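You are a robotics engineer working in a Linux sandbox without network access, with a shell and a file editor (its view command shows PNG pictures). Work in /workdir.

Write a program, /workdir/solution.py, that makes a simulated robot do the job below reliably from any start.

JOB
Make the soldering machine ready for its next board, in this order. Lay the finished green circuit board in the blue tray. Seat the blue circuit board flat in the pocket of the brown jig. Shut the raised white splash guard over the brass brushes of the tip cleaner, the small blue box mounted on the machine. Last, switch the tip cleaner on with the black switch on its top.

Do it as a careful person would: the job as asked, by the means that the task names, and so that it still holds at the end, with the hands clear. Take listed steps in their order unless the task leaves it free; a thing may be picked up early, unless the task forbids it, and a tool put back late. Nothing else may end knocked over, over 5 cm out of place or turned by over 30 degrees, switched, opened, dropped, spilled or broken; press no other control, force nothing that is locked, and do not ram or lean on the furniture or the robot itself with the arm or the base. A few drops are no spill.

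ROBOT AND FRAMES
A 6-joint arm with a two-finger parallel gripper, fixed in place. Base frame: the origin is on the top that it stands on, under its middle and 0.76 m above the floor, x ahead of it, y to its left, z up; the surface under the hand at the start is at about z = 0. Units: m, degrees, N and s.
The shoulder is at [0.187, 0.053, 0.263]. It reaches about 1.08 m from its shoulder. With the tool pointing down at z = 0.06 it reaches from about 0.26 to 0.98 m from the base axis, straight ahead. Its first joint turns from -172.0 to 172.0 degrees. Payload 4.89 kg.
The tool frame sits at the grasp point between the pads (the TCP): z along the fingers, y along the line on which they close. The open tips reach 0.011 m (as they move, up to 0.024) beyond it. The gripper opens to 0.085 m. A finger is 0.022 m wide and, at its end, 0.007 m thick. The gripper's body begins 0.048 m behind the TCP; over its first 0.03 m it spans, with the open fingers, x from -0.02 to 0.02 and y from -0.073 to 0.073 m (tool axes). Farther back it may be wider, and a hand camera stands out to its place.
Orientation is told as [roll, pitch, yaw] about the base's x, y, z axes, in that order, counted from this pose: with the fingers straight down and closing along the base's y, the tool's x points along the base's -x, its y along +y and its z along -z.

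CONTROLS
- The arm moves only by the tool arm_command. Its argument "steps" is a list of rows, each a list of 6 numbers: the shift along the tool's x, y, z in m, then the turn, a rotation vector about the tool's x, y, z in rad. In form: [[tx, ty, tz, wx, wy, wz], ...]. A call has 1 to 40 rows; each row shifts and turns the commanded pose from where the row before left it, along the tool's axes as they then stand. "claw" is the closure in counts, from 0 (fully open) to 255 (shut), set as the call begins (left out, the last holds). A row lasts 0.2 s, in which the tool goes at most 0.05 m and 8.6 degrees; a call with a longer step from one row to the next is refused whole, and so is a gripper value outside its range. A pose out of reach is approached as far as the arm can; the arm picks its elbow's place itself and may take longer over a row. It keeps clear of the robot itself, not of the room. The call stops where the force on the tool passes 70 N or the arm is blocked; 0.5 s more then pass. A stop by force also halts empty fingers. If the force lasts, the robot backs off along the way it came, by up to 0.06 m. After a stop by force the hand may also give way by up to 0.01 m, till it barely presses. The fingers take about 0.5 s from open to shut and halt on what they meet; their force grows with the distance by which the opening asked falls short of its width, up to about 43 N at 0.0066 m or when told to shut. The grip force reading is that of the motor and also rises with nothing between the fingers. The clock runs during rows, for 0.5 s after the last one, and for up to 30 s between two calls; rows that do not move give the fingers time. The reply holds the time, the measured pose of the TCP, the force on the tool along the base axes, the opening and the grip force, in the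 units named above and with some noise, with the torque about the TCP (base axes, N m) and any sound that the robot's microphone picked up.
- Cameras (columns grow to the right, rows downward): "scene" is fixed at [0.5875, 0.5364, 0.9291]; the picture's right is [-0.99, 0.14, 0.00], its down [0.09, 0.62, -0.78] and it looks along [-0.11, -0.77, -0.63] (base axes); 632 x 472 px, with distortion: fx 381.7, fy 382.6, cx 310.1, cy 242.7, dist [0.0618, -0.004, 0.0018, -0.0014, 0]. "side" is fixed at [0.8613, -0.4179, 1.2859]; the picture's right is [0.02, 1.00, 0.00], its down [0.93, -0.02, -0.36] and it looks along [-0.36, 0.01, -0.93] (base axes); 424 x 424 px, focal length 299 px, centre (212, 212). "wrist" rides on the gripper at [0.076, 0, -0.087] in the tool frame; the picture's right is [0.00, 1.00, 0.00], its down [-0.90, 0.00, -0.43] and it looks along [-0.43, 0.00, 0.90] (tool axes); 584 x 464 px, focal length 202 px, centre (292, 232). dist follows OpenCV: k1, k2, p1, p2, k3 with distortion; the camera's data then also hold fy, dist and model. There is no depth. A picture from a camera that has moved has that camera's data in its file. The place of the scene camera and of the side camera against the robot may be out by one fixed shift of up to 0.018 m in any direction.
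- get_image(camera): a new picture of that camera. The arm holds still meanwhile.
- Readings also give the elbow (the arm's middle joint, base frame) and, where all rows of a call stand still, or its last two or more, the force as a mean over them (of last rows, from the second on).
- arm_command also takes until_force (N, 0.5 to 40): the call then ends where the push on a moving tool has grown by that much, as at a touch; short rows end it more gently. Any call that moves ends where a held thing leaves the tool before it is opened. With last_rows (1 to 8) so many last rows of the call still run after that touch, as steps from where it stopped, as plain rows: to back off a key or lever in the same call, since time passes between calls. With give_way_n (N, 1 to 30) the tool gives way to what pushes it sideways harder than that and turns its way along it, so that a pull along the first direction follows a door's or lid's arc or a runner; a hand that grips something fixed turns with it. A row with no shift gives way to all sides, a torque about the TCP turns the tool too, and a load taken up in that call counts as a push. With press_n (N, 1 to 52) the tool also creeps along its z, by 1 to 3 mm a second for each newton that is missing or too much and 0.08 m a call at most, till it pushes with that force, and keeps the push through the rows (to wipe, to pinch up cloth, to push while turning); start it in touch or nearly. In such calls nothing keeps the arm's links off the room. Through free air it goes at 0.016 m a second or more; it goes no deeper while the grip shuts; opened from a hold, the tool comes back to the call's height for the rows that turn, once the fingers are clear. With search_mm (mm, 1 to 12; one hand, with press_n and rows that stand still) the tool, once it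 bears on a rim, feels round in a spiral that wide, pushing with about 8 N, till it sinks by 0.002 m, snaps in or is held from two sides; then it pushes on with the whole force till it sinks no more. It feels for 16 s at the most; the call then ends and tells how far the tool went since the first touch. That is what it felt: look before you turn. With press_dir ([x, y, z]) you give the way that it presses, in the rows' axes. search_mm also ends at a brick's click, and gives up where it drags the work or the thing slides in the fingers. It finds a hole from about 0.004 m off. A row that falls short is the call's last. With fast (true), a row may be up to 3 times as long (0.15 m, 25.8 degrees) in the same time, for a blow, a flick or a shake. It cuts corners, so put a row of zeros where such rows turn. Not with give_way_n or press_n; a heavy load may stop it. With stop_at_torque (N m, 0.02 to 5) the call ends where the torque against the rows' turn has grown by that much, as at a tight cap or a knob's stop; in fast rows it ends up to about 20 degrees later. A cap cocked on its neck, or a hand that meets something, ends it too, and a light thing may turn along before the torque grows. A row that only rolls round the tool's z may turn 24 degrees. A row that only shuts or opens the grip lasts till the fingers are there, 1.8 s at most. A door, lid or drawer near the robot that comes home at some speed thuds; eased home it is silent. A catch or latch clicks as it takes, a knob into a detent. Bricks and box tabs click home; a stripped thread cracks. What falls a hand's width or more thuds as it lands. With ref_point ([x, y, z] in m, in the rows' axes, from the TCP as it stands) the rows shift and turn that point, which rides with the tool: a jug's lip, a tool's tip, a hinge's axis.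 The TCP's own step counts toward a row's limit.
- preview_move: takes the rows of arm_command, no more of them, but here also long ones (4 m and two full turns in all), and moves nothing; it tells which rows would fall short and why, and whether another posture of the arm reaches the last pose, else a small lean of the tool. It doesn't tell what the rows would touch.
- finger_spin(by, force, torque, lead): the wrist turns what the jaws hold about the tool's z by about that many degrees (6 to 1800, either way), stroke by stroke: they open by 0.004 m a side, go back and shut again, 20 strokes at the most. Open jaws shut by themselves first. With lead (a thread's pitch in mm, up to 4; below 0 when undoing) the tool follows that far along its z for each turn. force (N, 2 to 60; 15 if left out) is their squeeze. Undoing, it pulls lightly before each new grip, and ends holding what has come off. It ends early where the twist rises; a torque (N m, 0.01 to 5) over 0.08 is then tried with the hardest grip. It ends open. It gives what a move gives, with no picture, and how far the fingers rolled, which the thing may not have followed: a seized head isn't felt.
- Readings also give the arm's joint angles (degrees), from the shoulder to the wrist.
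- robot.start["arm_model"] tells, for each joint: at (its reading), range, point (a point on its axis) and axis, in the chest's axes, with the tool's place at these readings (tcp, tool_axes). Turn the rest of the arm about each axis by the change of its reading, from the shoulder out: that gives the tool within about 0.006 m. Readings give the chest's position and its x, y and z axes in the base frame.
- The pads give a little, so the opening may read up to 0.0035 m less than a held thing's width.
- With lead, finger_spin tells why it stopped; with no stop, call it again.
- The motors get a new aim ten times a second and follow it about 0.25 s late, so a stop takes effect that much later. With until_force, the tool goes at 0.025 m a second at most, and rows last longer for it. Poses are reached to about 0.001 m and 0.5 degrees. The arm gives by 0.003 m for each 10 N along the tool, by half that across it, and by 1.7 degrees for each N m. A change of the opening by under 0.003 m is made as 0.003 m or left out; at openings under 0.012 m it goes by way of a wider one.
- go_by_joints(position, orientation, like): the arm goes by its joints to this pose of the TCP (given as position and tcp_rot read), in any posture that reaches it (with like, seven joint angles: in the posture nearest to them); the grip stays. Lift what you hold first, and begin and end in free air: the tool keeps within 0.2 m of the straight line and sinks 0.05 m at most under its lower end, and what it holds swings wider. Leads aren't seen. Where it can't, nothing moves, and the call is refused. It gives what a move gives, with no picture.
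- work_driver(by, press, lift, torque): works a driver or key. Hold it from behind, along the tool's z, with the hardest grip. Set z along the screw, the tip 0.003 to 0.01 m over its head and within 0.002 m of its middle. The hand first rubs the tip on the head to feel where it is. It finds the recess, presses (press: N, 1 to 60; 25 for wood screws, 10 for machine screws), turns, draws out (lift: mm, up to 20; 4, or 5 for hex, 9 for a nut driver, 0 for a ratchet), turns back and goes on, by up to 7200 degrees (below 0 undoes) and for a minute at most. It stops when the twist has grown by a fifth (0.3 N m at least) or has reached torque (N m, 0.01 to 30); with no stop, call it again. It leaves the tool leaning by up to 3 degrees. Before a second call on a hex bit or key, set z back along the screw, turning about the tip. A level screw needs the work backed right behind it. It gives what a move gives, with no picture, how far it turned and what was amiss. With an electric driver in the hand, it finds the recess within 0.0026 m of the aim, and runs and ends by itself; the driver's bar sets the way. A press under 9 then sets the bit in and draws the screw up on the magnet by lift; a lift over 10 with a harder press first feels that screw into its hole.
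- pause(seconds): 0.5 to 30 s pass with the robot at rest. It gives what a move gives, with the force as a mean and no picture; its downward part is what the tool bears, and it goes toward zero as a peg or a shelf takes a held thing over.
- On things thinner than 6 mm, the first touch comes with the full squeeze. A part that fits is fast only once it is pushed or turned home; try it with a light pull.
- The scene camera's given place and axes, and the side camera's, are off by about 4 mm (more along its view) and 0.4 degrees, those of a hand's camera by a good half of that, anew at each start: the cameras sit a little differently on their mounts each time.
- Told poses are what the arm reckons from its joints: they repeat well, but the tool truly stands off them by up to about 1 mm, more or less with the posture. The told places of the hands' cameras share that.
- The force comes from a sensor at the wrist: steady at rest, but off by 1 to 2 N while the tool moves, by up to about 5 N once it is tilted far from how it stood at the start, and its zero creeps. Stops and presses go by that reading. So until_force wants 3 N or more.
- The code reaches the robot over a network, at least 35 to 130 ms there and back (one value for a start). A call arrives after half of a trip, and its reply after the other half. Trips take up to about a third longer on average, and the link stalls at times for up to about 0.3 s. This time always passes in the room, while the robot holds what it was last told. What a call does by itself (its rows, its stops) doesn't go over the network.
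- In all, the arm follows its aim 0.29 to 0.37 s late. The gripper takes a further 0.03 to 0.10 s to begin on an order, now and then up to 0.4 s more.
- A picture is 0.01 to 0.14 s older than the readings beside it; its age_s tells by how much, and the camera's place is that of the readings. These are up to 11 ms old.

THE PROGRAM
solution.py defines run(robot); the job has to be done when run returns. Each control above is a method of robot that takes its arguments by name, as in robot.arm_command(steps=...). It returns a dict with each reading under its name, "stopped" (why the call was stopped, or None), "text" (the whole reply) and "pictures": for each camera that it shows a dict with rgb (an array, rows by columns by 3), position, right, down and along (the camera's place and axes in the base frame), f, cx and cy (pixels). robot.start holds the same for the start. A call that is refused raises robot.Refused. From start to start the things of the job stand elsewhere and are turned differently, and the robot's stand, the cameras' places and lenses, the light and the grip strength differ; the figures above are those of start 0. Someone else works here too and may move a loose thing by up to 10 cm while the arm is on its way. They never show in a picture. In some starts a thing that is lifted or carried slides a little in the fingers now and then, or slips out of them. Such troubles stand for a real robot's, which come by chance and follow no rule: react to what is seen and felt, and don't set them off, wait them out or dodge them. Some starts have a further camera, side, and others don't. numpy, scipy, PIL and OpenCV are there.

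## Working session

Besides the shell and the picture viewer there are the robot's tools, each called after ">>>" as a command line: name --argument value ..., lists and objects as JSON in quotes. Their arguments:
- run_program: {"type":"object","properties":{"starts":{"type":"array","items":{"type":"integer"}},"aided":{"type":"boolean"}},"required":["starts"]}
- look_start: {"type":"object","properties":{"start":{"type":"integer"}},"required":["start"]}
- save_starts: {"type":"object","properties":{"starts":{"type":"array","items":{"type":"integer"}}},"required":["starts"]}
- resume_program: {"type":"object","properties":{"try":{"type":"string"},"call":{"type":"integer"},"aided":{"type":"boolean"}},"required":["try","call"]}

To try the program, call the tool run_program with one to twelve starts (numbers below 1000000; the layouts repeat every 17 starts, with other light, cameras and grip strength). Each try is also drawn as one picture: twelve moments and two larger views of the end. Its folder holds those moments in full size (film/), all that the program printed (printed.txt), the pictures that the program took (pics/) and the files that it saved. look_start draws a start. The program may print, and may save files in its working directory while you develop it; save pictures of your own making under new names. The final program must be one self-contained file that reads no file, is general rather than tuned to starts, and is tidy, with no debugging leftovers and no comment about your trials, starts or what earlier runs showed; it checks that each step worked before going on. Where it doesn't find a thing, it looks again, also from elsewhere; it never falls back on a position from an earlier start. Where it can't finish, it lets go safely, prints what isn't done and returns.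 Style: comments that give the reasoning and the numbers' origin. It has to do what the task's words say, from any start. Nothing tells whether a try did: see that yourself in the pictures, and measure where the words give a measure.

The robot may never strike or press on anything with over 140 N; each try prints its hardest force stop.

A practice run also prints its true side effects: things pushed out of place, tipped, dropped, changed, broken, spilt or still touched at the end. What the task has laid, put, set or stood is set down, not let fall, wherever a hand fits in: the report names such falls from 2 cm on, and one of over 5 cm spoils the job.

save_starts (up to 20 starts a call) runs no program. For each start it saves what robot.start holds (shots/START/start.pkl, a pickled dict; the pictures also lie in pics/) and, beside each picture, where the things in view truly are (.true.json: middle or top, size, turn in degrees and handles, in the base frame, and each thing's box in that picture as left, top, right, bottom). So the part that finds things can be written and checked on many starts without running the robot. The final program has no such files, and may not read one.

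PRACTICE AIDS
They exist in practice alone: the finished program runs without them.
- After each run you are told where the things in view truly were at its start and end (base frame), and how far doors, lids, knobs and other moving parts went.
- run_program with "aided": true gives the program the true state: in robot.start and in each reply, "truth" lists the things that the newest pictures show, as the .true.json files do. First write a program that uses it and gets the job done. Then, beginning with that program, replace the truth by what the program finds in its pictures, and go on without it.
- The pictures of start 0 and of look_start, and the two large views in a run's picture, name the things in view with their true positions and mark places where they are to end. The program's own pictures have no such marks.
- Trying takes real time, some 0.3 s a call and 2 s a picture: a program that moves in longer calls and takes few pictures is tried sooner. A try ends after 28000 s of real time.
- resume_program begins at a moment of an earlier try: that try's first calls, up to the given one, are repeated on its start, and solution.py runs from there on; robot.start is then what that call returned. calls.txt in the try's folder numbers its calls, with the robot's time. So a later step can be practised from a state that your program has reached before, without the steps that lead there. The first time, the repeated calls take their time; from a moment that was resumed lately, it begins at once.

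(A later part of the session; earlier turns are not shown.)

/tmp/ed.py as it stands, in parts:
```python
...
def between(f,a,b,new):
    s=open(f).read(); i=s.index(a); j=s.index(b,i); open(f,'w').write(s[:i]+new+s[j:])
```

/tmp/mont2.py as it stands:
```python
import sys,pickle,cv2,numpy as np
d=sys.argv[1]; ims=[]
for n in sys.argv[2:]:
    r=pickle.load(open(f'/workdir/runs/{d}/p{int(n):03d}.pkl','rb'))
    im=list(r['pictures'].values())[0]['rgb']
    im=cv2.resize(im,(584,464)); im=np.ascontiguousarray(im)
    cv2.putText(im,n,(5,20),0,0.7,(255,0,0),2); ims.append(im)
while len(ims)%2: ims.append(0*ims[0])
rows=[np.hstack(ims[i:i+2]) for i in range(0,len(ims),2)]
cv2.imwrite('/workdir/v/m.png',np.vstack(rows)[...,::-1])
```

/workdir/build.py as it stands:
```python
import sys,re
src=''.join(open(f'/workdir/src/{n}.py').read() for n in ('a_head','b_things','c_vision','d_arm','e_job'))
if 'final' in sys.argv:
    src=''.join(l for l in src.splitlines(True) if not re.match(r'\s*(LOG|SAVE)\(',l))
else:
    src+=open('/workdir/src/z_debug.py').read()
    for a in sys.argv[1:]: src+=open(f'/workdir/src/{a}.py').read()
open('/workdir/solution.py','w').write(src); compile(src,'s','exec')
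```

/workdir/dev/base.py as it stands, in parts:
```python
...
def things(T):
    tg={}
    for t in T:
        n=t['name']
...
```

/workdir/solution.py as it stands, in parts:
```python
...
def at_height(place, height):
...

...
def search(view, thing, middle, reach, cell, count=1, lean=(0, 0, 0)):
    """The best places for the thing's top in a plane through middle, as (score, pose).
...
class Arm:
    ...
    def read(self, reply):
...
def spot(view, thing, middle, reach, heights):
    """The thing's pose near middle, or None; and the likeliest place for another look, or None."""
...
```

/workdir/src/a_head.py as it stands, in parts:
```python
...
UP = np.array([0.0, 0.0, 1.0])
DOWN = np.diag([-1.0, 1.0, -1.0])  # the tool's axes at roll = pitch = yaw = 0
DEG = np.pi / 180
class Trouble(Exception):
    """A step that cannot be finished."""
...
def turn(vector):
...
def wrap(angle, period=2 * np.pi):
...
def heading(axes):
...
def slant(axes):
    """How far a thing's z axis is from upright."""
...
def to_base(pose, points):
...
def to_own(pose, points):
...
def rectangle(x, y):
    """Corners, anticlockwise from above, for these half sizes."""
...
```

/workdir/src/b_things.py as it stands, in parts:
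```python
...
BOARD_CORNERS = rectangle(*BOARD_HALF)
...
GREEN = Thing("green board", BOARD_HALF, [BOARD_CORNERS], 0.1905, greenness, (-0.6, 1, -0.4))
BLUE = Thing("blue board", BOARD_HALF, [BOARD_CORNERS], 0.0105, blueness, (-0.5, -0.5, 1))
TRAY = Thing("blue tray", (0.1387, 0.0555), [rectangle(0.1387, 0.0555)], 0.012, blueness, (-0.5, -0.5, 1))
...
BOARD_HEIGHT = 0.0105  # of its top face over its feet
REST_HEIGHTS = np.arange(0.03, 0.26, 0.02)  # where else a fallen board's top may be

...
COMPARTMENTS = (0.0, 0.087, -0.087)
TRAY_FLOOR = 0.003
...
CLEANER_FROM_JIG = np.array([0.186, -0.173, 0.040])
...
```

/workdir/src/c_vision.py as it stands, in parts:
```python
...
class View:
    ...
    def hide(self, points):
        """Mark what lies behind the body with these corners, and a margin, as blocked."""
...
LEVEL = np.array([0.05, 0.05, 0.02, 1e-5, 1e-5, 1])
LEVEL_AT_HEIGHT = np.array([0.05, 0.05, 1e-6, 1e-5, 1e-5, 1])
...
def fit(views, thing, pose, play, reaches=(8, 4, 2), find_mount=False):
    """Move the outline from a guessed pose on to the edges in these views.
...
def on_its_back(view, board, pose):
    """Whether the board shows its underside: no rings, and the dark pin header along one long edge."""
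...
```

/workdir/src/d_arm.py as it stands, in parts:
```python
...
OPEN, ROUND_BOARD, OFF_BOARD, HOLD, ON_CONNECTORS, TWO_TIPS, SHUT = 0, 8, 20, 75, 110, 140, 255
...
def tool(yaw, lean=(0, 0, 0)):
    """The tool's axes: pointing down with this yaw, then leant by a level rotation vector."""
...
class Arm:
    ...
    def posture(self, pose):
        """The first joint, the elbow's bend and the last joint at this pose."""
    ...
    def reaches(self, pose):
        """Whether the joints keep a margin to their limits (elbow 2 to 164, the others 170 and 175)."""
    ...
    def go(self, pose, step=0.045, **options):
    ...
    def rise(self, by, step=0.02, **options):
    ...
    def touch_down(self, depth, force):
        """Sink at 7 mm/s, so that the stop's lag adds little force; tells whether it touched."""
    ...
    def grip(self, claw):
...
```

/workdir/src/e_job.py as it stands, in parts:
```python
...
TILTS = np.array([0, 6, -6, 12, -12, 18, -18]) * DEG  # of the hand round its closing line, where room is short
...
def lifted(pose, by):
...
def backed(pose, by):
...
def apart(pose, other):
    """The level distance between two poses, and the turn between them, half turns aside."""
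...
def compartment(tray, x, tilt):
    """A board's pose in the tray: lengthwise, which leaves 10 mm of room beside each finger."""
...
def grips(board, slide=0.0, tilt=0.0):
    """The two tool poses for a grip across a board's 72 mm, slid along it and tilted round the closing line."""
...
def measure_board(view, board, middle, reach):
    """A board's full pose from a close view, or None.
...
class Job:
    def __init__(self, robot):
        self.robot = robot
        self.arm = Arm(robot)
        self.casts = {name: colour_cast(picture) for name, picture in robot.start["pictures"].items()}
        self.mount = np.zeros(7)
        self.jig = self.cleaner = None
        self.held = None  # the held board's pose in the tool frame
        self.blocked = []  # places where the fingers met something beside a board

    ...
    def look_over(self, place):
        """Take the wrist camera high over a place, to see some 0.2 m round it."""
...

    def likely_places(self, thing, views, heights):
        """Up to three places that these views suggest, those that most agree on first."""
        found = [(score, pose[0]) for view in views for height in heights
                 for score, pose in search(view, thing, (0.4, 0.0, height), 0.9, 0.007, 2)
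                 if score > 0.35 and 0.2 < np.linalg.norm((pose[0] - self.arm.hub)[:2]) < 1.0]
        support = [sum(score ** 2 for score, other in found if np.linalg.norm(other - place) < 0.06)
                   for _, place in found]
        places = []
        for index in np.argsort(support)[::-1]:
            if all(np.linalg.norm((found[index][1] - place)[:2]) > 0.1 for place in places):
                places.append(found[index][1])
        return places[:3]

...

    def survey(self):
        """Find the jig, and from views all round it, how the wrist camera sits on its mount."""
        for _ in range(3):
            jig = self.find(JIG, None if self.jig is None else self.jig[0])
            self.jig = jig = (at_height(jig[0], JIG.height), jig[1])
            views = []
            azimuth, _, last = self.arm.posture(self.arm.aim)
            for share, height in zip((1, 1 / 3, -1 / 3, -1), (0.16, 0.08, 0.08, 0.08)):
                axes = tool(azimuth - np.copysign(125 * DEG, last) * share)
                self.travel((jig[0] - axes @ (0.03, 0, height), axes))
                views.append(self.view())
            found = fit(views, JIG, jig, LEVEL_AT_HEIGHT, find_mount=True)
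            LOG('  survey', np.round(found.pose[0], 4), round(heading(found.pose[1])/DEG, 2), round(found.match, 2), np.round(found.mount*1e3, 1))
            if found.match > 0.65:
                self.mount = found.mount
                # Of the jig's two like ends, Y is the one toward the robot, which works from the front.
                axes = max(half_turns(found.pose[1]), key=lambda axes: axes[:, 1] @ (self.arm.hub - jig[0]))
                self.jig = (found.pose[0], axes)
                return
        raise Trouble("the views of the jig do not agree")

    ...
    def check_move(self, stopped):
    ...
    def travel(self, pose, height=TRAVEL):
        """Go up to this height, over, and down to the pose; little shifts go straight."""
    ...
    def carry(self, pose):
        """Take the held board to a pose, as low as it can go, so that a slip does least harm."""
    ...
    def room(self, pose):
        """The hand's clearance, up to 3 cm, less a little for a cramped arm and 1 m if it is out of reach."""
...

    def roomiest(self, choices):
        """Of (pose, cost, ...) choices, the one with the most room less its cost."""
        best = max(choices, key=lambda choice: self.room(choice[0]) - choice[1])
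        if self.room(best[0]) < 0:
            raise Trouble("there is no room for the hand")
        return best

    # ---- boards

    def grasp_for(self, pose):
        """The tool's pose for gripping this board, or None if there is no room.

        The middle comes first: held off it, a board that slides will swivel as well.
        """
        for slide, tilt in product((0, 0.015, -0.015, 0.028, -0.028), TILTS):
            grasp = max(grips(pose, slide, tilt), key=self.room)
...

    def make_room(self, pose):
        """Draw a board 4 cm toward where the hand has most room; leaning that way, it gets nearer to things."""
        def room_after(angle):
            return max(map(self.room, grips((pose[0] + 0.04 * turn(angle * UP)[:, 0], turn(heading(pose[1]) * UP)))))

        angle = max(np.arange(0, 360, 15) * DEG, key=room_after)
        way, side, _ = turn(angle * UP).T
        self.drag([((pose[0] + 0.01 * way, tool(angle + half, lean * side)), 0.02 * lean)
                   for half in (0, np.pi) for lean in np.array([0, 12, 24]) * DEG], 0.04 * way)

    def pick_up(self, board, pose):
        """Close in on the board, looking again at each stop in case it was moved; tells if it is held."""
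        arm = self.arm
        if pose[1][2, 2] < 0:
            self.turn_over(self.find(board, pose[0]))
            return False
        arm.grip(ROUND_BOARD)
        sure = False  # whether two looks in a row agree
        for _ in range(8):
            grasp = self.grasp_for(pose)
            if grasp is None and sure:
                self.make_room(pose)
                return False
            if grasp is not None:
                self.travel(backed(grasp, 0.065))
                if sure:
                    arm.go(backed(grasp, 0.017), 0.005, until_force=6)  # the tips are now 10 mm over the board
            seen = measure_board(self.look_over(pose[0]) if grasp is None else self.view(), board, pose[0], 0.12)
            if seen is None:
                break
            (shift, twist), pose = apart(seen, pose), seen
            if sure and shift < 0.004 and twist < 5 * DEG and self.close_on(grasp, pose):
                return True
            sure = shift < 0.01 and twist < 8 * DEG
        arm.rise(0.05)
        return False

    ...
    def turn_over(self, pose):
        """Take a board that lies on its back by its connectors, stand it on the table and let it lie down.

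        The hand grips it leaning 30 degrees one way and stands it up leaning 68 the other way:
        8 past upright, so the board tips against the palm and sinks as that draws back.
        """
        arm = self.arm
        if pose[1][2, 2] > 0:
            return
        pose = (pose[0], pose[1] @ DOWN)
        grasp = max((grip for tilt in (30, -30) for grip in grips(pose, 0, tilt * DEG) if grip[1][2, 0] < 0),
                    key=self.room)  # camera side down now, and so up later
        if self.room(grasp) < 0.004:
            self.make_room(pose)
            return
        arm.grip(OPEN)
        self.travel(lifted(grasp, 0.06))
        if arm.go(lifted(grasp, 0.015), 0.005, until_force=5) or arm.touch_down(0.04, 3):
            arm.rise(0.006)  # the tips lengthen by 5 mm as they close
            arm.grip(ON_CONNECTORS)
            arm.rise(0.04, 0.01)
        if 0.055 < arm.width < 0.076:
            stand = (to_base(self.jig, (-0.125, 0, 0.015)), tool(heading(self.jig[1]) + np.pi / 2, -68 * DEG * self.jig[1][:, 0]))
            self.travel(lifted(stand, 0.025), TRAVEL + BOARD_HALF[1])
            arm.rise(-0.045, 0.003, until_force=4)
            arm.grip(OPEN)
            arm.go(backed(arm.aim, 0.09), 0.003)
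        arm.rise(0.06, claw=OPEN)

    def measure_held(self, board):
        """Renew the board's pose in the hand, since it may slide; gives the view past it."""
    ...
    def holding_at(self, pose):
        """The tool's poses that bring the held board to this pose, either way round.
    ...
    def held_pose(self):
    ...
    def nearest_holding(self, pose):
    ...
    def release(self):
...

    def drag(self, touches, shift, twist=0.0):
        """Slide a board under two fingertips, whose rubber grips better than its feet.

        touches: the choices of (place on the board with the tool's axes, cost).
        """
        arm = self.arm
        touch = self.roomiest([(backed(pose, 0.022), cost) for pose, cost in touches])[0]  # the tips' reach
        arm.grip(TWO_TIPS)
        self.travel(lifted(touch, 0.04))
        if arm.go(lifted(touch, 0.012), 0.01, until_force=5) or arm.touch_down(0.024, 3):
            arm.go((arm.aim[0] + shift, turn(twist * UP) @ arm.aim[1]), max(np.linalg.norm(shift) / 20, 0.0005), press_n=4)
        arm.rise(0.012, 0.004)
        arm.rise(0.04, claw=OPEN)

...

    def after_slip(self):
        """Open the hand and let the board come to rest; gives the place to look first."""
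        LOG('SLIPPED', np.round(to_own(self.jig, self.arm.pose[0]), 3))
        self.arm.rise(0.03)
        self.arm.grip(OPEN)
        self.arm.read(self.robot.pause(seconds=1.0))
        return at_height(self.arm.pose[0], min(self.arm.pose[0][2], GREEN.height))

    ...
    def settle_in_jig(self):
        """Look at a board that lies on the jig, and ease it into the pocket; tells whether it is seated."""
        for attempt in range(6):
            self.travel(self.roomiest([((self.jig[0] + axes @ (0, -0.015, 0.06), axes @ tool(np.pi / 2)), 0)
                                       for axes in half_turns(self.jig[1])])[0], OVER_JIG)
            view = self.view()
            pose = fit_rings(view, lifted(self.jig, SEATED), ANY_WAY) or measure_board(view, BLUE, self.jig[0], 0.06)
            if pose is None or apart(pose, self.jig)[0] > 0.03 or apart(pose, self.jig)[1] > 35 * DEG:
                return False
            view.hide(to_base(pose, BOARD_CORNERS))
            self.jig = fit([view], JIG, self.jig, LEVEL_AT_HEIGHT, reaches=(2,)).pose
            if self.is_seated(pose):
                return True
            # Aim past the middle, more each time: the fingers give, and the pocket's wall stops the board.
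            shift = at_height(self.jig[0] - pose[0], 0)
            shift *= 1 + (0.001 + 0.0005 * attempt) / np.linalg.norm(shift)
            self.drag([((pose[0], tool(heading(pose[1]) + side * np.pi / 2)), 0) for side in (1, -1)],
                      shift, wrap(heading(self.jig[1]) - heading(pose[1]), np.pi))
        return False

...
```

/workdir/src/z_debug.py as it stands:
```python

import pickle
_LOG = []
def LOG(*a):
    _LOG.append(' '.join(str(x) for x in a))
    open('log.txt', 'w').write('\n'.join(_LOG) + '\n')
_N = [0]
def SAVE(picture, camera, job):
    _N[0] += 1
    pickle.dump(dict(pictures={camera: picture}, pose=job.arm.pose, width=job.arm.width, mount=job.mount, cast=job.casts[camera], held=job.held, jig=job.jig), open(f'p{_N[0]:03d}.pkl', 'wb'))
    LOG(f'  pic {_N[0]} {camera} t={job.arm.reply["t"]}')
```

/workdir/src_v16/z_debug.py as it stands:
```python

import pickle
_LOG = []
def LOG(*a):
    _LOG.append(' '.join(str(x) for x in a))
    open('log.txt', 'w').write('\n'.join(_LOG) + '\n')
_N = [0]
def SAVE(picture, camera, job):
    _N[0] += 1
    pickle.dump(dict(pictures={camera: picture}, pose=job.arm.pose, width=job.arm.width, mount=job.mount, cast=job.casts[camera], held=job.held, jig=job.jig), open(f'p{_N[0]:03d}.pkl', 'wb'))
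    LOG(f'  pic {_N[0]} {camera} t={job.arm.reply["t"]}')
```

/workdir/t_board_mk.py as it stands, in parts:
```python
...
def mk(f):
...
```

View /workdir/v/m.png

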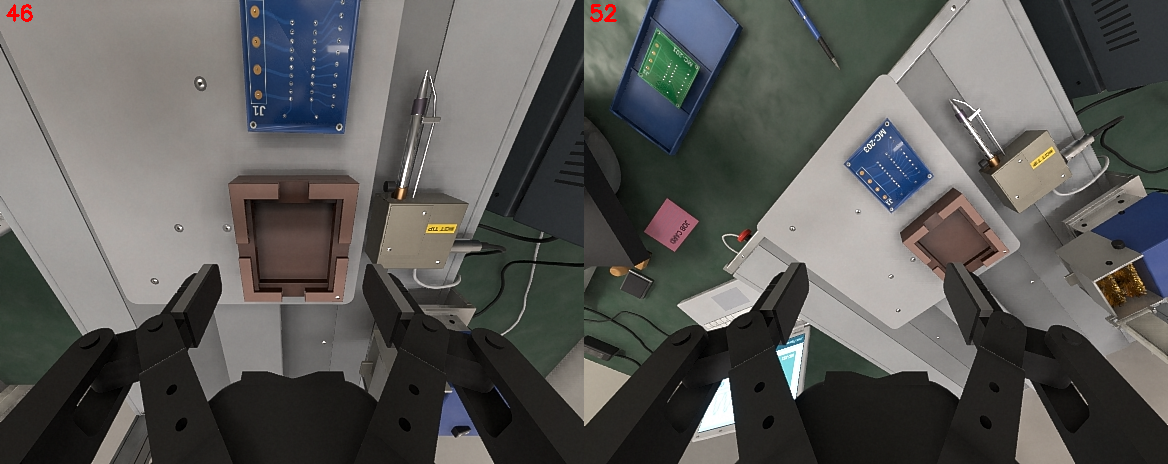

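```bash
cd /workdir && awk '/DROP g/{f=1} f' runs/020_start26/log.txt | grep -v "^  board" | cut -c1-190 | head -40; cat runs/020_start26/printed.txt; echo; awk '/DROP b/{f=1} f' runs/020_start28/log.txt | grep -v "^  board" | cut -c1-170 | head -50
```

```text
DROP g [-0.094  0.276  0.033]
SLIPPED [-0.097  0.309  0.033]
   move [ 0.4017 -0.0238  0.275 ] [-0.5, 9.0, 41.3] err [0.5 0.3 0.2] [-0.1 -0.1 -0. ]  [-0.7, -0.1, -0.6] 0.0787 [] 64.4
   grip 0 0.0851 0.1 []
   move [0.4219 0.0194 0.4205] [0.2, 0.2, 85.7] err [-0.3 -0.5  0. ] [-0.2  0.2  0.3]  [0.1, 0.1, -0.6] 0.0851 [] 70.8
  pic 19 wrist t=71.9
  spot green board 0.36 [ 0.417 -0.075  0.19 ]
  spot green board 0.77 [ 0.396 -0.087  0.01 ]
    back? 1.0 0
   move [ 0.42   -0.0461  0.3201] [0.0, 0.0, 75.6] err [0.3 0.4 0.1] [ 0.   0.  -0.1]  [-0.3, 0.7, -0.1] 0.0851 [] 74.9
  pic 20 wrist t=76.0
  spot green board 0.26 [ 0.408 -0.093  0.19 ]
  spot green board 0.78 [ 0.396 -0.087  0.01 ]
    back? 1.0 0
   grip 140 0.0381 0.1 []
   move [ 0.3891 -0.0737  0.0726] [-0.1, -12.1, -59.9] err [0.7 0.5 0.6] [ 0.1 -0.1 -0.1]  [-0.2, -0.1, -0.1] 0.0381 [] 85.0
   move [ 0.3888 -0.0736  0.0445] [0.0, -12.1, -59.9] err [0.4 0.6 0.5] [-0.  -0.1 -0.1]  [-0.4, -0.1, 0.2] 0.0381 [] 86.9
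   move [ 0.3889 -0.0736  0.0355] [0.0, -12.1, -59.9] err [ 0.3  0.3 15.2] [-0. -0. -0.] stopped in row 8: the force on the tool changed by as much a [0.2, -0.3, 0.4] 0.0381 [] 89.2
   move [ 0.3706 -0.0411  0.0329] [0.3, -12.3, -60.2] err [ 1.7 -2.1 -2.6] [-0.2 -0.2  0.3]  [2.5, -4.9, 7.6] 0.0387 [] 94.2
   move [ 0.3689 -0.0397  0.0354] [0.0, -11.7, -60.2] err [-1.7  1.4 -9.5] [0.3 0.6 0. ]  [0.1, -0.2, -0.7] 0.0381 [] 95.3
   move [ 0.369  -0.0398  0.0353] [0.0, -11.7, -60.2] err [  0.1  -0.1 -40.1] [0. 0. 0.]  [0.0, 0.1, -0.5] 0.0851 [] 96.9
   move [ 0.369  -0.0398  0.0353] [0.0, -11.7, -60.2] err [   0.     0.  -384.7] [0. 0. 0.]  [-0.2, 0.2, -0.5] 0.0851 [] 97.9
Done: measure the machine.
Stopped: the arm falls short of its aim. Not done: lay the green board in the blue tray; seat the blue board in the jig; shut the splash guard; switch the tip cleaner on; take the hand away.
The hand could not withdraw: the arm falls short of its aim.

DROP b [0.006 0.181 0.033]
SLIPPED [0.005 0.145 0.033]
   move [ 0.4175 -0.4681  0.2758] [0.1, 0.0, -89.8] err [0.  0.2 0.4] [-0.1 -0.1  0. ]  [-0.2, -0.4, 0.0] 0.0788 [] 426.0
   grip 0 0.0852 0.1 []
   move [ 0.3825 -0.4954  0.4202] [0.0, 0.0, -142.3] err [ 0.8  0.  -0.3] [ 0.   0.  -0.3]  [-0.1, 0.0, 0.2] 0.0852 [] 432.6
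  pic 58 wrist t=433.8
  spot blue board 0.49 [ 0.406 -0.276  0.01 ]
  spot blue board 0.86 [ 0.222 -0.321  0.13 ]
    back? 0.0 0
    fit [ 0.2192 -0.3154  0.1181] 18.9 0.93
   grip 8 0.0824 0.0 []
   move [ 0.2193 -0.3153  0.1883] [-0.3, 0.1, -71.0] err [ 0.1  0.1 -0.1] [ 0.3  0.1 -0.1]  [-1.0, 0.0, 0.2] 0.0824 [] 440.0
  pic 59 wrist t=441.1
   move [ 0.1963 -0.2573  0.1749] [0.0, 0.0, -160.9] err [-0.3  0.6 -0.1] [ 0.  0. -0.]  [-0.6, 0.1, 1.2] 0.0824 [] 449.9
  pic 60 wrist t=451.1
   move [ 0.1851 -0.2653  0.1444] [0.1, 0.3, -70.8] err [ 0.6 -0.4 -0.6] [-0.1  0.3 -0.1]  [-0.7, 0.0, 0.5] 0.0824 [] 459.6
  pic 61 wrist t=460.8
   move [ 0.1601 -0.2658  0.1338] [0.1, 4.7, -70.8] err [-0.2 -0.1  0.2] [ 0.2 -0.2 -0.2]  [-0.6, -0.1, 1.0] 0.0824 [] 466.4
  pic 62 wrist t=467.5
   move [ 0.1574 -0.2678  0.133 ] [-1.8, 5.1, -72.5] err [ 0.1 -0.8  0.2] [-0.1 -0.2  0.3]  [-0.6, -0.1, 0.4] 0.0824 [] 471.8
   move [ 0.1549 -0.2636  0.0849] [-1.7, 5.2, -72.0] err [ 0.4 -0.4 -0.1] [-0.1 -0.1 -0.2]  [-1.1, 0.2, 1.3] 0.0824 [] 474.5
  pic 63 wrist t=475.7
   move [ 0.2344 -0.3184  0.3196] [0.2, 0.0, 21.5] err [-0.3 -0.5 -0.4] [-0.2 -0.   0.2]  [-0.7, 0.0, 0.4] 0.0824 [] 484.6
  pic 64 wrist t=485.8
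   move [ 0.1565 -0.2873  0.1764] [-0.7, -6.9, -70.5] err [ 0.1 -0.4  0. ] [-0.  -0.  -0.2]  [-0.3, 0.0, 1.2] 0.0824 [] 493.7
  pic 65 wrist t=494.8
   move [ 0.1547 -0.2691  0.1398] [-1.2, 6.1, -72.0] err [ 0.1  0.  -0.2] [-0.1 -0.   0.1]  [-1.1, -0.4, 0.4] 0.0824 [] 498.8
  pic 66 wrist t=499.9
   move [ 0.1547 -0.2695  0.19  ] [-1.2, 6.0, -72.0] err [ 0.  -0.4  0.1] [-0.  -0.1  0. ]  [-0.7, -0.2, -0.4] 0.0824 [] 503.7
   move [ 0.2629 -0.3012  0.3481] [0.1, -0.1, 26.9] err [ 0.5 -0.1 -0. ] [-0.1 -0.1 -0.1]  [-0.6, 0.3, 0.3] 0.0824 [] 508.7
  pic 67 wrist t=509.8
  spot blue board 0.63 [ 0.147 -0.258  0.01 ]
    back? 0.0 0
    fit [ 0.1553 -0.2689  0.0457] 109.2 0.7
   grip 8 0.0824 0.0 []
   move [ 0.2223 -0.3247  0.3197] [-0.3, 0.2, 19.7] err [-0.3 -0.4 -0.3] [ 0.3  0.2 -0.2]  [0.0, 0.2, 0.7] 0.0824 [] 513.8
  pic 68 wrist t=514.9
   move [ 0.1537 -0.291   0.1821] [0.4, -3.4, -71.0] err [0.2 0.5 0.2] [-0.1  0.1  0. ]  [-0.1, 0.1, 1.0] 0.0824 [] 522.0
  pic 69 wrist t=523.1
   move [ 0.1536 -0.2712  0.1428] [-0.5, 6.4, -71.5] err [0.  0.6 0.1] [-0.2 -0.1  0.3]  [-0.8, -0.2, 0.3] 0.0824 [] 525.5
  pic 70 wrist t=526.6
   move [ 0.1556 -0.2687  0.1362] [-1.5, 5.9, -72.1] err [-0.2  0.4  0.2] [0.2 0.2 0.1]  [-0.8, -0.3, 0.8] 0.0824 [] 530.9
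   move [ 0.1527 -0.265   0.0882] [-1.5, 5.9, -72.1] err [-0.6 -0.1 -0.1] [0.2 0.2 0.1]  [-0.6, 0.5, 1.1] 0.0824 [] 533.7
  pic 71 wrist t=534.8
   move [ 0.2349 -0.3172  0.3205] [-0.1, 0.1, 22.0] err [-0.2  0.6  0.5] [ 0.1  0.1 -0.3]  [-0.8, 0.5, 0.0] 0.0824 [] 543.3
  pic 72 wrist t=544.4
   move [ 0.1575 -0.2835  0.1784] [-1.5, -8.0, -70.8] err [0.1 1.  0.2] [-0.1  0.2  0.3]  [-0.3, 0.3, 1.6] 0.0824 [] 550.2
  pic 73 wrist t=551.3
   move [ 0.1547 -0.2672  0.1404] [-1.3, 5.7, -71.7] err [-0.1 -0.1 -0.3] [ 0.  -0.1 -0.1]  [-0.6, 0.3, 0.8] 0.0824 [] 555.7
  pic 74 wrist t=556.8
```

```bash
cd /workdir && tail -8 runs/020_start26/calls.txt | cut -c1-700; python /tmp/mont2.py 020_start28 58 67; python - <<'E'
import cv2
a=cv2.imread('/workdir/v/m.png'); import glob
f=sorted(glob.glob('/workdir/runs/020_start26/film/*'))[-1]; print(f)
b=cv2.imread(f); print(b.shape)
b=cv2.resize(b,(a.shape[1]*2//3,int(b.shape[0]*a.shape[1]*2/3/b.shape[1])))
import numpy as np
c=np.zeros((b.shape[0],a.shape[1],3),np.uint8); c[:,:b.shape[1]]=b
cv2.imwrite('/workdir/v/m.png',np.vstack([a,c]))
E
```

```text
56 78.4 s arm_command
57 85.0 s arm_command
58 86.9 s arm_command
59 89.2 s arm_command
60 94.2 s arm_command
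61 95.3 s arm_command
62 96.9 s arm_command
63 97.9 s arm_command
/workdir/runs/020_start26/film/11_98s.png
(400, 640, 3)
```

View /workdir/v/m.png

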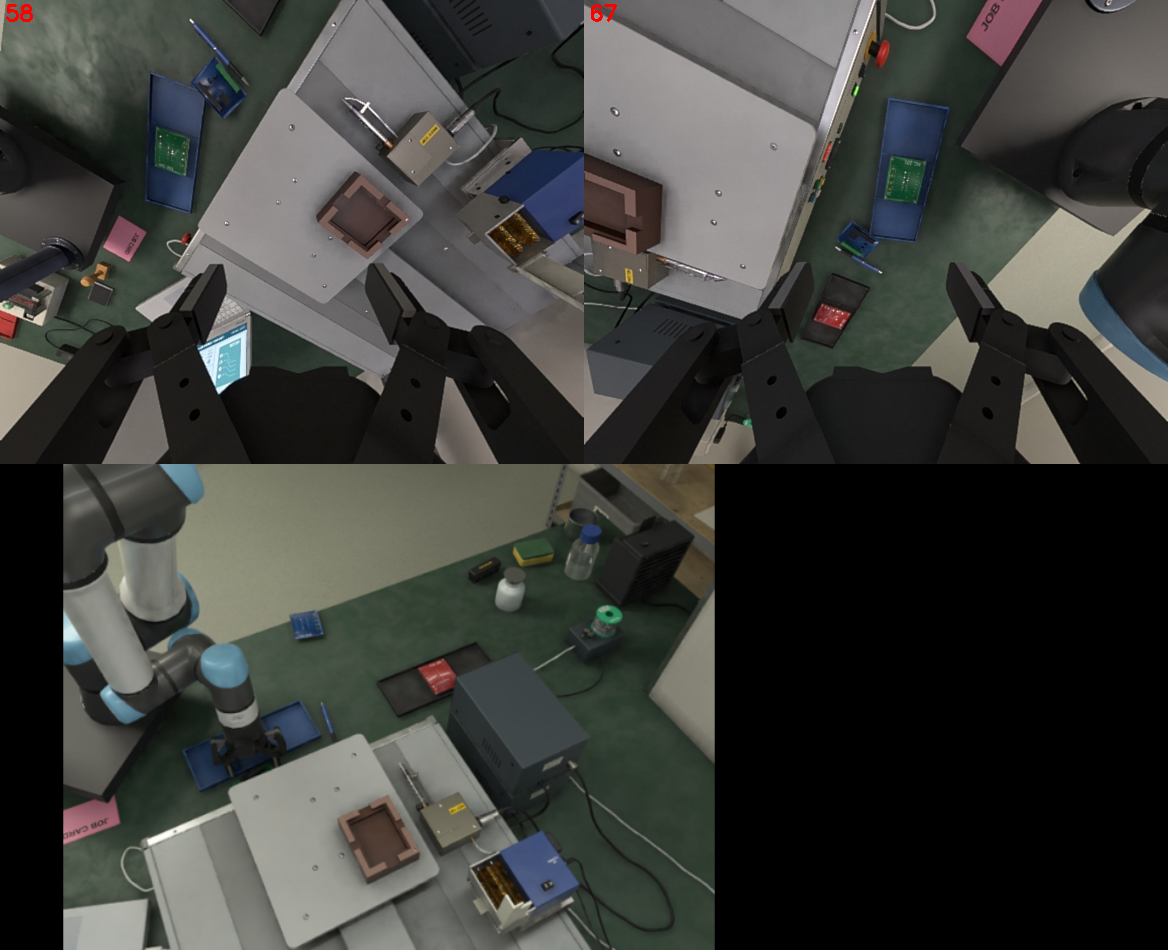

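```bash
cd /workdir && cat > src/x4.py <<'E'

def run(robot):
    print(robot.start["text"])
    print([k for k in robot.start])
    for name, row in (("up", None),):
        R = Rotation.from_euler("xyz", robot.start["tcp_rot"], degrees=True).as_matrix() @ DOWN
        for d in ([0,0,0.02],[0.005,0,0.02],[0.01,0,0.02], -0.02*R[:,2], [0.02,0,0]):
            r = robot.preview_move(steps=[list(np.array(d) @ R) + [0,0,0]]*5)
            print(d, r["text"][:500])
E
python build.py x4
```

```text
(no output)
```

>>> resume_program --try "020_start26" --call 61 --aided true

```text
start 26: the program ran to its end; ended at 96 s after 5 calls; force stops 0; side effects: board was dropped, not set down; circuit board was let fall 20 cm into its place; picture: runs/021_start26/film.png
truly, at the start (base frame, m): circuit board middle [0.534, -0.199, 0.186], turned 120.0 degrees; blue board tray top [0.344, 0.011, 0.003], turned -135.0 degrees; circuit board middle [0.306, 0.391, 0.006], turned 33.0 degrees; jig pocket top [0.691, -0.175, 0.2], turned -135.0 degrees; splash guard middle [0.914, -0.258, 0.295], turned to 90.0 degrees (shut 0.0, open 105.0); tip cleaner switch middle [0.96, -0.188, 0.254], turned to -12.0 degrees (shut -12.0, open 12.0)
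truly, at the end (base frame, m): circuit board middle [0.383, -0.061, 0.005], turned -35.0 degrees; blue board tray top [0.33, 0.025, 0.003], turned -133.0 degrees; circuit board middle [0.306, 0.391, 0.006], turned 33.0 degrees; jig pocket top [0.691, -0.175, 0.2], turned -135.0 degrees; splash guard middle [0.914, -0.258, 0.295], turned to 90.0 degrees (shut 0.0, open 105.0); tip cleaner switch middle [0.96, -0.188, 0.254], turned to -12.0 degrees (shut -12.0, open 12.0); blue board tray middle [0.33, 0.025, 0.006], turned -133.0 degrees; white out button middle [0.482, -0.076, 0.052], slid to -0.0 (shut 0.0, open 0.003); blue in button middle [0.482, -0.076, 0.084], slid to -0.0 (shut 0.0, open 0.003); pen middle [0.474, 0.12, 0.005], turned -53.0 degrees; red emergency stop middle [0.303, -0.235, 0.062], slid to 0.0 (shut 0.0, open 0.006); usb lead middle [0.286, -0.323, 0.008]; sliding table middle [0.604, -0.179, 0.169], slid to 0.0 (shut 0.0, open 0.38); job card middle [0.085, -0.24, 0.001], turned -138.0 degrees; board jig middle [0.691, -0.175, 0.196], turned -135.0 degrees; usb plug middle [0.356, -0.423, 0.013], turned 115.0 degrees
truly, parts that move: splash guard turns from 0 (shut) to 105 (open) degrees: 90 at the start, 90 to 90 on the way, 90 at the end; tip cleaner switch turns from -12 (shut) to 12 (open) degrees: -12 at the start, -12 to -12 on the way, -12 at the end; right brass roller brush turns from 0 (shut) to 360 (open) degrees: 0 at the start, 0 to 0 on the way, 0 at the end; sliding table slides from 0 (shut) to 380 (open) mm: 0 at the start, 0 to 0 on the way, 0 at the end; left brass roller brush turns from 0 (shut) to 360 (open) degrees: 0 at the start, 0 to 0 on the way, 0 at the end; red emergency stop slides from 0 (shut) to 6 (open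) mm: 0 at the start, 0 to 0 on the way, 0 at the end; white out button slides from 0 (shut) to 3 (open) mm: -0 at the start, -0 to -0 on the way, -0 at the end; blue in button slides from 0 (shut) to 3 (open) mm: -0 at the start, -0 to -0 on the way, -0 at the end
t: 95.3
position: [0.369, -0.0399, 0.0352]
tcp_rot: [0.0, -11.7, -60.2]
ft_force: [0.1, -0.2, -0.7]
wrist_torque: [0.02, 0.01, 0.0]
grip_width: 0.0381
grasp_force: 0.2
joint angles: [-27.5, 25.8, 0.0, 159.0, 194.6, 96.3, 32.1]
elbow: [0.227, -0.0791, 0.646]
out of reach, approached as far as the arm can: row 2 (row 2: the arm would meet the robot's body; short by 0.003 m and 0.0 degrees)
joints allow a turn about the tool's z of: [0.0, -200.0]
chest position: [-0.0001, -0.0001, 0.2632]
chest axes: [[1.0, 0.0, 0.0], [0.0, 1.0, 0.0], [0.0, 0.0, 1.0]]
['stopped', 'text', 't', 'position', 'tcp_rot', 'ft_force', 'wrist_torque', 'grip_width', 'grasp_force', 'joint angles', 'elbow', 'out of reach, approached as far as the arm can', "joints allow a turn about the tool's z of", 'chest position', 'chest axes', 'truth', 'pictures', 'arm_model']
[0, 0, 0.02] would fall short: row 1, 2, 3, 4, 5 (row 1: the arm would meet the robot's body; short by 0.02 m and 0.0 degrees; another posture of the arm reaches the last pose)
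[0.005, 0, 0.02] every row is in reach
[0.01, 0, 0.02] every row is in reach
[-0.0020156   0.00351944  0.01958446] would fall short: row 1, 2, 3, 4, 5 (row 1: the arm would meet the robot's body; short by 0.02 m and 0.0 degrees; another posture of the arm reaches the last pose)
[0.02, 0, 0] every row is in reach
```

```bash
cd /workdir && cat t_board_mk.py; cat > t_spot.py <<'E'
import sys,glob,re,pickle,numpy as np
from multiprocessing import Pool
from t_board_mk import *
import solution as S
def one(a):
    d,n,name,mid=a
    r,v=mk(f'{d}/p{n:03d}.pkl')
    th=S.GREEN if name=='green' else S.BLUE
    g=[S.search(v,th,S.at_height(mid,h),0.2,0.003)[0] for h in [th.height,S.BOARD_HEIGHT,*S.REST_HEIGHTS]]
    o=max(g[1:],key=lambda x:x[0])
    return d.split('/')[-1],n,name,g[0][0],g[0][1][0],o[0],o[1][0]
jobs=[]
for d in sorted(glob.glob('/workdir/runs/01[6-8]_start*')+glob.glob('/workdir/runs/020_start*')):
    L=open(d+'/log.txt').read().split('\n')
    for a,b in zip(L,L[1:]):
        m=re.match(r'  pic (\d+) wrist',a); k=re.match(r'  spot (green|blue) board (\S+) \[(.*)\]',b)
        if m and k: jobs.append((d,int(m[1]),k[1],np.array(k[3].split(),float)))
print(len(jobs))
with Pool(2) as p:
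    R=p.map(one,jobs)
pickle.dump(R,open('/tmp/spot.pkl','wb'))
for d,n,name,s,p,so,po in R:
    if so>s+0.02 and s>0.5 or s>0.5 and np.linalg.norm((p-po)[:2])>0.06: print(d,n,name,round(s,2),np.round(p,3),round(so,2),np.round(po,3))
E
python build.py && time OMP_NUM_THREADS=1 python t_spot.py
```

```text
import pickle, solution as S
def mk(f):
    r=pickle.load(open(f,'rb')); v=S.View(r['pictures']['wrist'],r['cast'],r['mount'])
    for p in S.hand_parts(r['width']): v.hide(S.to_base(r['pose'],p))
    return r,v
130
016_start10 25 blue 0.87 [0.44  0.505 0.01 ] 0.9 [0.443 0.505 0.03 ]
016_start17 16 green 0.81 [ 0.476 -0.455  0.19 ] 0.84 [ 0.476 -0.455  0.17 ]
016_start17 25 blue 0.87 [0.722 0.038 0.01 ] 0.9 [0.722 0.035 0.03 ]
016_start18 44 blue 0.5 [ 0.753 -0.072  0.01 ] 0.84 [ 0.735 -0.072  0.23 ]
016_start19 25 blue 0.87 [0.338 0.36  0.01 ] 0.89 [0.341 0.36  0.03 ]
017_start16 25 blue 0.9 [ 0.836 -0.026  0.01 ] 0.92 [ 0.833 -0.026  0.03 ]
017_start21 25 blue 0.87 [0.671 0.041 0.01 ] 0.9 [0.671 0.038 0.03 ]
017_start22 25 blue 0.89 [0.578 0.027 0.01 ] 0.91 [0.578 0.024 0.03 ]
017_start22 28 blue 0.88 [ 0.568 -0.065  0.01 ] 0.91 [ 0.568 -0.068  0.03 ]
017_start23 25 blue 0.88 [ 0.284 -0.316  0.01 ] 0.91 [ 0.284 -0.313  0.03 ]
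017_start24 16 green 0.81 [ 0.417 -0.464  0.19 ] 0.84 [ 0.414 -0.464  0.17 ]
017_start24 25 blue 0.87 [0.788 0.005 0.01 ] 0.92 [0.788 0.005 0.03 ]
018_start30 16 green 0.81 [ 0.696 -0.19   0.19 ] 0.85 [ 0.696 -0.193  0.17 ]
018_start30 34 blue 0.84 [0.598 0.466 0.01 ] 0.88 [0.598 0.463 0.03 ]
018_start30 41 blue 0.84 [0.525 0.315 0.01 ] 0.89 [0.525 0.315 0.03 ]
018_start30 44 blue 0.84 [0.528 0.318 0.01 ] 0.88 [0.525 0.318 0.03 ]
018_start33 43 blue 0.84 [ 0.652 -0.154  0.01 ] 0.89 [ 0.652 -0.154  0.03 ]
018_start33 48 blue 0.85 [ 0.626 -0.162  0.01 ] 0.88 [ 0.623 -0.162  0.03 ]
018_start33 52 blue 0.55 [ 0.466 -0.496  0.01 ] 0.86 [ 0.466 -0.508  0.19 ]
020_start25 36 blue 0.86 [ 0.701 -0.153  0.01 ] 0.88 [ 0.698 -0.15   0.03 ]
020_start25 42 blue 0.85 [ 0.676 -0.16   0.01 ] 0.88 [ 0.673 -0.16   0.03 ]
020_start28 55 blue 0.88 [ 0.486 -0.105  0.01 ] 0.93 [ 0.486 -0.105  0.03 ]
020_start28 58 blue 0.6 [ 0.328 -0.198  0.01 ] 0.86 [ 0.223 -0.321  0.13 ]
020_start28 67 blue 0.63 [ 0.147 -0.258  0.01 ] 0.87 [ 0.165 -0.294  0.11 ]
020_start28 76 blue 0.62 [ 0.161 -0.302  0.01 ] 0.86 [ 0.155 -0.296  0.11 ]
020_start28 85 blue 0.62 [ 0.162 -0.302  0.01 ] 0.87 [ 0.153 -0.299  0.11 ]
020_start28 94 blue 0.63 [ 0.147 -0.257  0.01 ] 0.87 [ 0.153 -0.299  0.11 ]
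020_start28 103 blue 0.62 [ 0.16  -0.302  0.01 ] 0.87 [ 0.154 -0.299  0.11 ]
020_start28 112 blue 0.63 [ 0.161 -0.302  0.01 ] 0.86 [ 0.155 -0.299  0.11 ]
020_start28 121 blue 0.63 [ 0.145 -0.258  0.01 ] 0.87 [ 0.154 -0.297  0.11 ]
020_start28 130 blue 0.63 [ 0.146 -0.259  0.01 ] 0.87 [ 0.152 -0.298  0.11 ]
020_start32 39 blue 0.55 [ 0.672 -0.011  0.01 ] 0.87 [ 0.666 -0.008  0.19 ]
020_start32 43 blue 0.55 [ 0.671 -0.016  0.01 ] 0.87 [ 0.668 -0.01   0.19 ]
020_start32 47 blue 0.56 [ 0.674 -0.017  0.01 ] 0.89 [ 0.668 -0.011  0.19 ]
020_start35 30 blue 0.87 [0.517 0.522 0.01 ] 0.91 [0.52  0.519 0.03 ]
020_start35 33 blue 0.84 [0.525 0.333 0.01 ] 0.9 [0.525 0.333 0.03 ]
020_start35 36 blue 0.84 [0.526 0.331 0.01 ] 0.9 [0.523 0.331 0.03 ]
020_start35 39 blue 0.84 [0.524 0.333 0.01 ] 0.91 [0.524 0.33  0.03 ]
020_start41 36 blue 0.85 [ 0.674 -0.116  0.01 ] 0.91 [ 0.674 -0.116  0.03 ]
020_start41 39 blue 0.84 [ 0.654 -0.142  0.01 ] 0.89 [ 0.651 -0.139  0.03 ]
020_start41 44 blue 0.87 [ 0.597 -0.154  0.01 ] 0.9 [ 0.597 -0.154  0.03 ]
real	0m18.542s
user	0m33.693s
sys	0m0.464s
```

```bash
cd /workdir && cp -r src src_v20 && cat /tmp/ed.py && cat > /tmp/e1.py <<'E'
import sys; sys.path.insert(0,'/tmp')
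from ed import *
f='/workdir/src/e_job.py'
between(f,'def spot(view, thing','def measure_board(','''def spot(view, thing, middle, reach):
    """The thing's pose near middle, or None; and the likeliest place for another look, or None."""
    score, pose = search(view, thing, at_height(middle, thing.height), reach, 0.003)[0]
    if thing in (GREEN, BLUE) and score < 0.75:  # a board in plain view at the right height scores 0.8 to 0.9
        score, pose = max((search(view, thing, at_height(middle, height), reach, 0.003)[0] for height in REST_HEIGHTS),
                          key=lambda found: found[0])
    LOG('  spot', thing.name, round(float(score), 2), np.round(pose[0], 3))
    if score > 0.55:  # the end of a longer thing scores about 0.5
        if thing in (GREEN, BLUE) and on_its_back(view, thing, pose):
            return (pose[0], pose[1] @ DOWN), pose[0]
        found = fit([view], thing, pose, LEVEL)
        LOG('    fit', np.round(found.pose[0], 4), round(heading(found.pose[1])/DEG, 1), round(found.match, 2))
        if found.match > 0.45 and found.pose[0][2] > max(0, pose[0][2] - 0.03):
            return found.pose, pose[0]
    return None, pose[0] if score > 0.3 else None


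''')
E
sed -n 1,30p /tmp/ed.py >/dev/null
```

```text
import re
def sub(f,a,b):
    s=open(f).read(); assert s.count(a)==1,(f,a,s.count(a)); open(f,'w').write(s.replace(a,b))
def between(f,a,b,new):
    s=open(f).read(); i=s.index(a); j=s.index(b,i); open(f,'w').write(s[:i]+new+s[j:])
```

```bash
cd /workdir && cat >> /tmp/e1.py <<'E'
sub('/workdir/src/b_things.py','REST_HEIGHTS = np.arange(0.03, 0.26, 0.02)  # where else a fallen board\'s top may be','REST_HEIGHTS = np.arange(BOARD_HEIGHT, 0.26, 0.02)  # where a fallen board\'s top may be')
sub(f,"self.jig = self.cleaner = None","self.jig = self.tray = self.cleaner = None")
between(f,'    def likely_places(','    def survey(','''    def without_lookalikes(self, view, thing):
        """The tray's compartments and the cleaner's top would pass for a blue board."""
        if thing is BLUE:
            view.hide(to_base(self.tray, rectangle(*TRAY.half)))
            view.hide(to_base(self.jig, CLEANER_FROM_JIG + rectangle(0.055, 0.065)))
        return view

    def likely_places(self, thing, views, heights):
        """Up to three places that these views suggest, those that most agree on first."""
        views = [self.without_lookalikes(view, thing) for view in views]
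        found = [(score, pose[0]) for view in views for height in heights
                 for score, pose in search(view, thing, (0.4, 0.0, height), 0.9, 0.007, 2)
                 if score > 0.35 and 0.2 < np.linalg.norm((pose[0] - self.arm.hub)[:2]) < 1.0]
        support = [sum(score ** 2 for score, other in found if np.linalg.norm(other - place) < 0.06)
                   for _, place in found]
        places = []
        for index in np.argsort(support)[::-1]:
            if all(np.linalg.norm((found[index][1] - place)[:2]) > 0.1 for place in places):
                places.append(found[index][1])
        return places[:3]

    def places(self, thing, near):
        """Places to look for a thing: where it was, where the cameras see it, then all round."""
        if near is not None:
            yield near
        # A board that was handled may lie on the bench, on the machine's body or on its table.
        heights = [thing.height] if near is None or thing not in (GREEN, BLUE) else [0.01, 0.135, 0.2]
        yield from self.likely_places(thing, [self.view(camera) for camera in self.casts], heights)
        for azimuth in np.array([0, 35, 70, -35, -70]) * DEG:
            view = self.look_over(self.arm.hub + (0.55 * np.cos(azimuth), 0.55 * np.sin(azimuth), 0))
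            yield from self.likely_places(thing, [view], heights)

    def find(self, thing, near=None):
        """Look, from one place after another, until the wrist camera has the thing's outline."""
        for place in self.places(thing, near):
            for _ in range(2):
                pose, likeliest = spot(self.without_lookalikes(self.look_over(place), thing), thing, place, 0.2)
                if pose is not None:
                    return pose
                if likeliest is None or np.linalg.norm((likeliest - place)[:2]) < 0.04:
                    break
                place = likeliest
        raise Trouble(f"the {thing.name} is nowhere to be seen")

''')
between(f,'    def roomiest(','    # ---- boards','''    def roomiest(self, choices):
        """Of (pose, cost, ...) choices that have room, the one with the most of it less its cost."""
        choices = [choice for choice in choices if self.room(choice[0]) > 0]
        if not choices:
            raise Trouble("there is no room for the hand")
        return max(choices, key=lambda choice: self.room(choice[0]) - choice[1])

''')
between(f,'    def make_room(','    def pick_up(','''    def make_room(self, pose):
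        """Draw a board 4 cm toward where the hand has most room; leaning that way, it gets nearer to things."""
        strokes = []
        for angle in np.arange(0, 360, 15) * DEG:
            way, side, _ = turn(angle * UP).T
            gain = max(map(self.room, grips((pose[0] + 0.04 * way, turn(heading(pose[1]) * UP)))))
            strokes += [((pose[0] + 0.01 * way, tool(angle + half, lean * side)), 0.02 * lean - 5 * gain, 0.04 * way)
                        for half in (0, np.pi) for lean in np.array([0, 12, 24]) * DEG]
        self.drag(strokes)

''')
between(f,'    def drag(','    def after_slip(','''    def drag(self, strokes, twist=0.0):
        """Slide a board under two fingertips, whose rubber grips better than its feet.

        strokes: the choices of (place on the board with the tool's axes, cost, shift).
        """
        arm = self.arm
        strokes = [(backed(pose, 0.022), cost, shift) for pose, cost, shift in strokes]  # by the tips' reach
        touch, _, shift = self.roomiest([(pose, cost, shift) for pose, cost, shift in strokes
                                         if arm.reaches((pose[0] + shift, pose[1]))])
        arm.grip(TWO_TIPS)
        self.travel(lifted(touch, 0.04))
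        if arm.go(lifted(touch, 0.012), 0.01, until_force=5) or arm.touch_down(0.024, 3):
            end = (arm.aim[0] + shift, turn(twist * UP) @ arm.aim[1])
            arm.go(end, max(np.linalg.norm(shift) / 20, 0.0005), press_n=4)
        arm.rise(0.012, 0.004)
        arm.rise(0.04, claw=OPEN)

    def find_tray(self):
        place, axes = self.find(TRAY, self.tray and self.tray[0])
        self.tray = (at_height(place, TRAY.height), axes)

    def lay_in_tray(self):
        """Set the held green board down on the floor of a compartment."""
        arm = self.arm
        touches = 0
        for _ in range(6):
            # The middle one is best. Near the robot's foot, a tilt gives the reach: one end lands first.
            pose, _, *slot = self.roomiest([(pose, 0.3 * abs(x) + 0.04 * abs(tilt), x, tilt)
                                            for x, tilt in product(COMPARTMENTS, TILTS)
                                            for pose in self.holding_at(compartment(self.tray, x, tilt))])
            self.carry(lifted(pose, 0.06))
            found = fit([self.measure_held(GREEN)], TRAY, self.tray, LEVEL_AT_HEIGHT)
            LOG('  tray', np.round(found.pose[0], 4), round(heading(found.pose[1])/DEG, 2), round(found.match, 2), f'{slot[0]}/{slot[1]/DEG:.0f}/{arm.posture(arm.pose)[1]/DEG:.0f}')
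            if found.match < 0.5 or apart(found.pose, self.tray)[0] > 0.008:
                self.find_tray()
                continue
            self.tray = found.pose
            pose = self.nearest_holding(compartment(self.tray, *slot))
            touched = arm.go(lifted(pose, 0.014), 0.005, until_force=6) or arm.touch_down(0.024, 3)
            self.check_move(False)
            touches += touched
            gap = to_base(self.held_pose(), BOARD_CORNERS)[:, 2].min() - BOARD_HEIGHT - TRAY_FLOOR
            LOG('  tray touch', touched, round(gap, 4))
            # The rim would stop it 9 mm over the floor. If it keeps stopping short, it needs a new grip.
            if touched and (gap < 0.005 or touches == 3):
                self.release()
                return
        raise Trouble("the green board does not come down on the tray's floor")

    def lies_in_tray(self, pose):
        corners = to_own(self.tray, to_base(pose, BOARD_CORNERS))
        return (abs(corners[:, :2]) < TRAY.half).all() and slant(pose[1]) < 4 * DEG and pose[0][2] < 0.018

    def green_to_tray(self):
        self.find_tray()
        near = None
        for _ in range(10):
            pose = self.find(GREEN, near)
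            near = pose[0]
            try:
                if not self.pick_up(GREEN, pose):
                    continue
                self.lay_in_tray()
            except Slipped:
                near = self.after_slip()
                continue
            near = at_height(self.arm.pose[0], TRAY_FLOOR + BOARD_HEIGHT)
            pose = measure_board(self.view(), GREEN, near, 0.05)
            self.find_tray()
            if pose is not None and self.lies_in_tray(pose):
                return
        raise Trouble("the green board is not in the tray")

''')
sub(f,'''            self.drag([((pose[0], tool(heading(pose[1]) + side * np.pi / 2)), 0) for side in (1, -1)],
                      shift, wrap(''','''            self.drag([((pose[0], tool(heading(pose[1]) + side * np.pi / 2)), 0, shift) for side in (1, -1)],
                      wrap(''')
sub(f,'''            stand = (to_base(self.jig, (-0.125, 0, 0.015)), tool(heading(self.jig[1]) + np.pi / 2, -68 * DEG * self.jig[1][:, 0]))
''','''            stand = (to_base(self.jig, (-0.125, 0, 0.015)),
                     tool(heading(self.jig[1]) + np.pi / 2, -68 * DEG * self.jig[1][:, 0]))
''')
E
python /tmp/e1.py && python build.py && python - <<'E'
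import glob,re,numpy as np
v=[]
for f in glob.glob('/workdir/runs/01[5-7]_start*/log.txt'):
    for l in open(f):
        if l.startswith('  cleaner'): v.append(np.array(re.search(r'\[(.*)\]',l)[1].split(),float))
v=np.array(v); print(v.min(0),v.max(0),len(v))
E
python - <<'E'
import sys; sys.path.insert(0,'/workdir')
from t_board_mk import *
import numpy as np
for n in (58,67):
    r,v=mk(f'/workdir/runs/020_start28/p{n:03d}.pkl')
    import re
    L=[l for l in open('/workdir/runs/020_start28/log.txt') if l.startswith('  tray [')][-1]
    p=np.array(re.search(r'\[(.*)\]',L)[1].split(),float); h=float(L.split(']')[1].split()[0])
    v.hide(S.to_base((p,S.turn(h*S.DEG*S.UP)),S.rectangle(*S.TRAY.half)))
    S.LOG=print
    print(S.spot(v,S.BLUE,np.array([0.38,-0.35,0.1]),0.2))
E
```

```text
[ 186.3 -172.    40. ] [ 188.4 -170.1   41.1] 23
  spot blue board 0.61 [ 0.422 -0.293  0.05 ]
    back? 0.78 0
((array([ 0.422 , -0.293 ,  0.0505]), array([[ 0.92200757, -0.38717185,  0.        ],
       [-0.38717185, -0.92200757,  0.        ],
       [ 0.        ,  0.        , -1.        ]])), array([ 0.422 , -0.293 ,  0.0505]))
  spot blue board 0.6 [ 0.41  -0.281  0.03 ]
    back? 0.59 0
    fit [ 0.4209 -0.2761  0.0064] 166.3 0.53
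((array([ 0.42093376, -0.2760908 ,  0.00639851]), array([[-9.71521050e-01, -2.36953265e-01, -1.88306202e-09],
       [ 2.36953265e-01, -9.71521050e-01,  2.37676986e-09],
       [-2.39261777e-09,  1.86288426e-09,  1.00000000e+00]])), array([ 0.41  , -0.281 ,  0.0305]))
```

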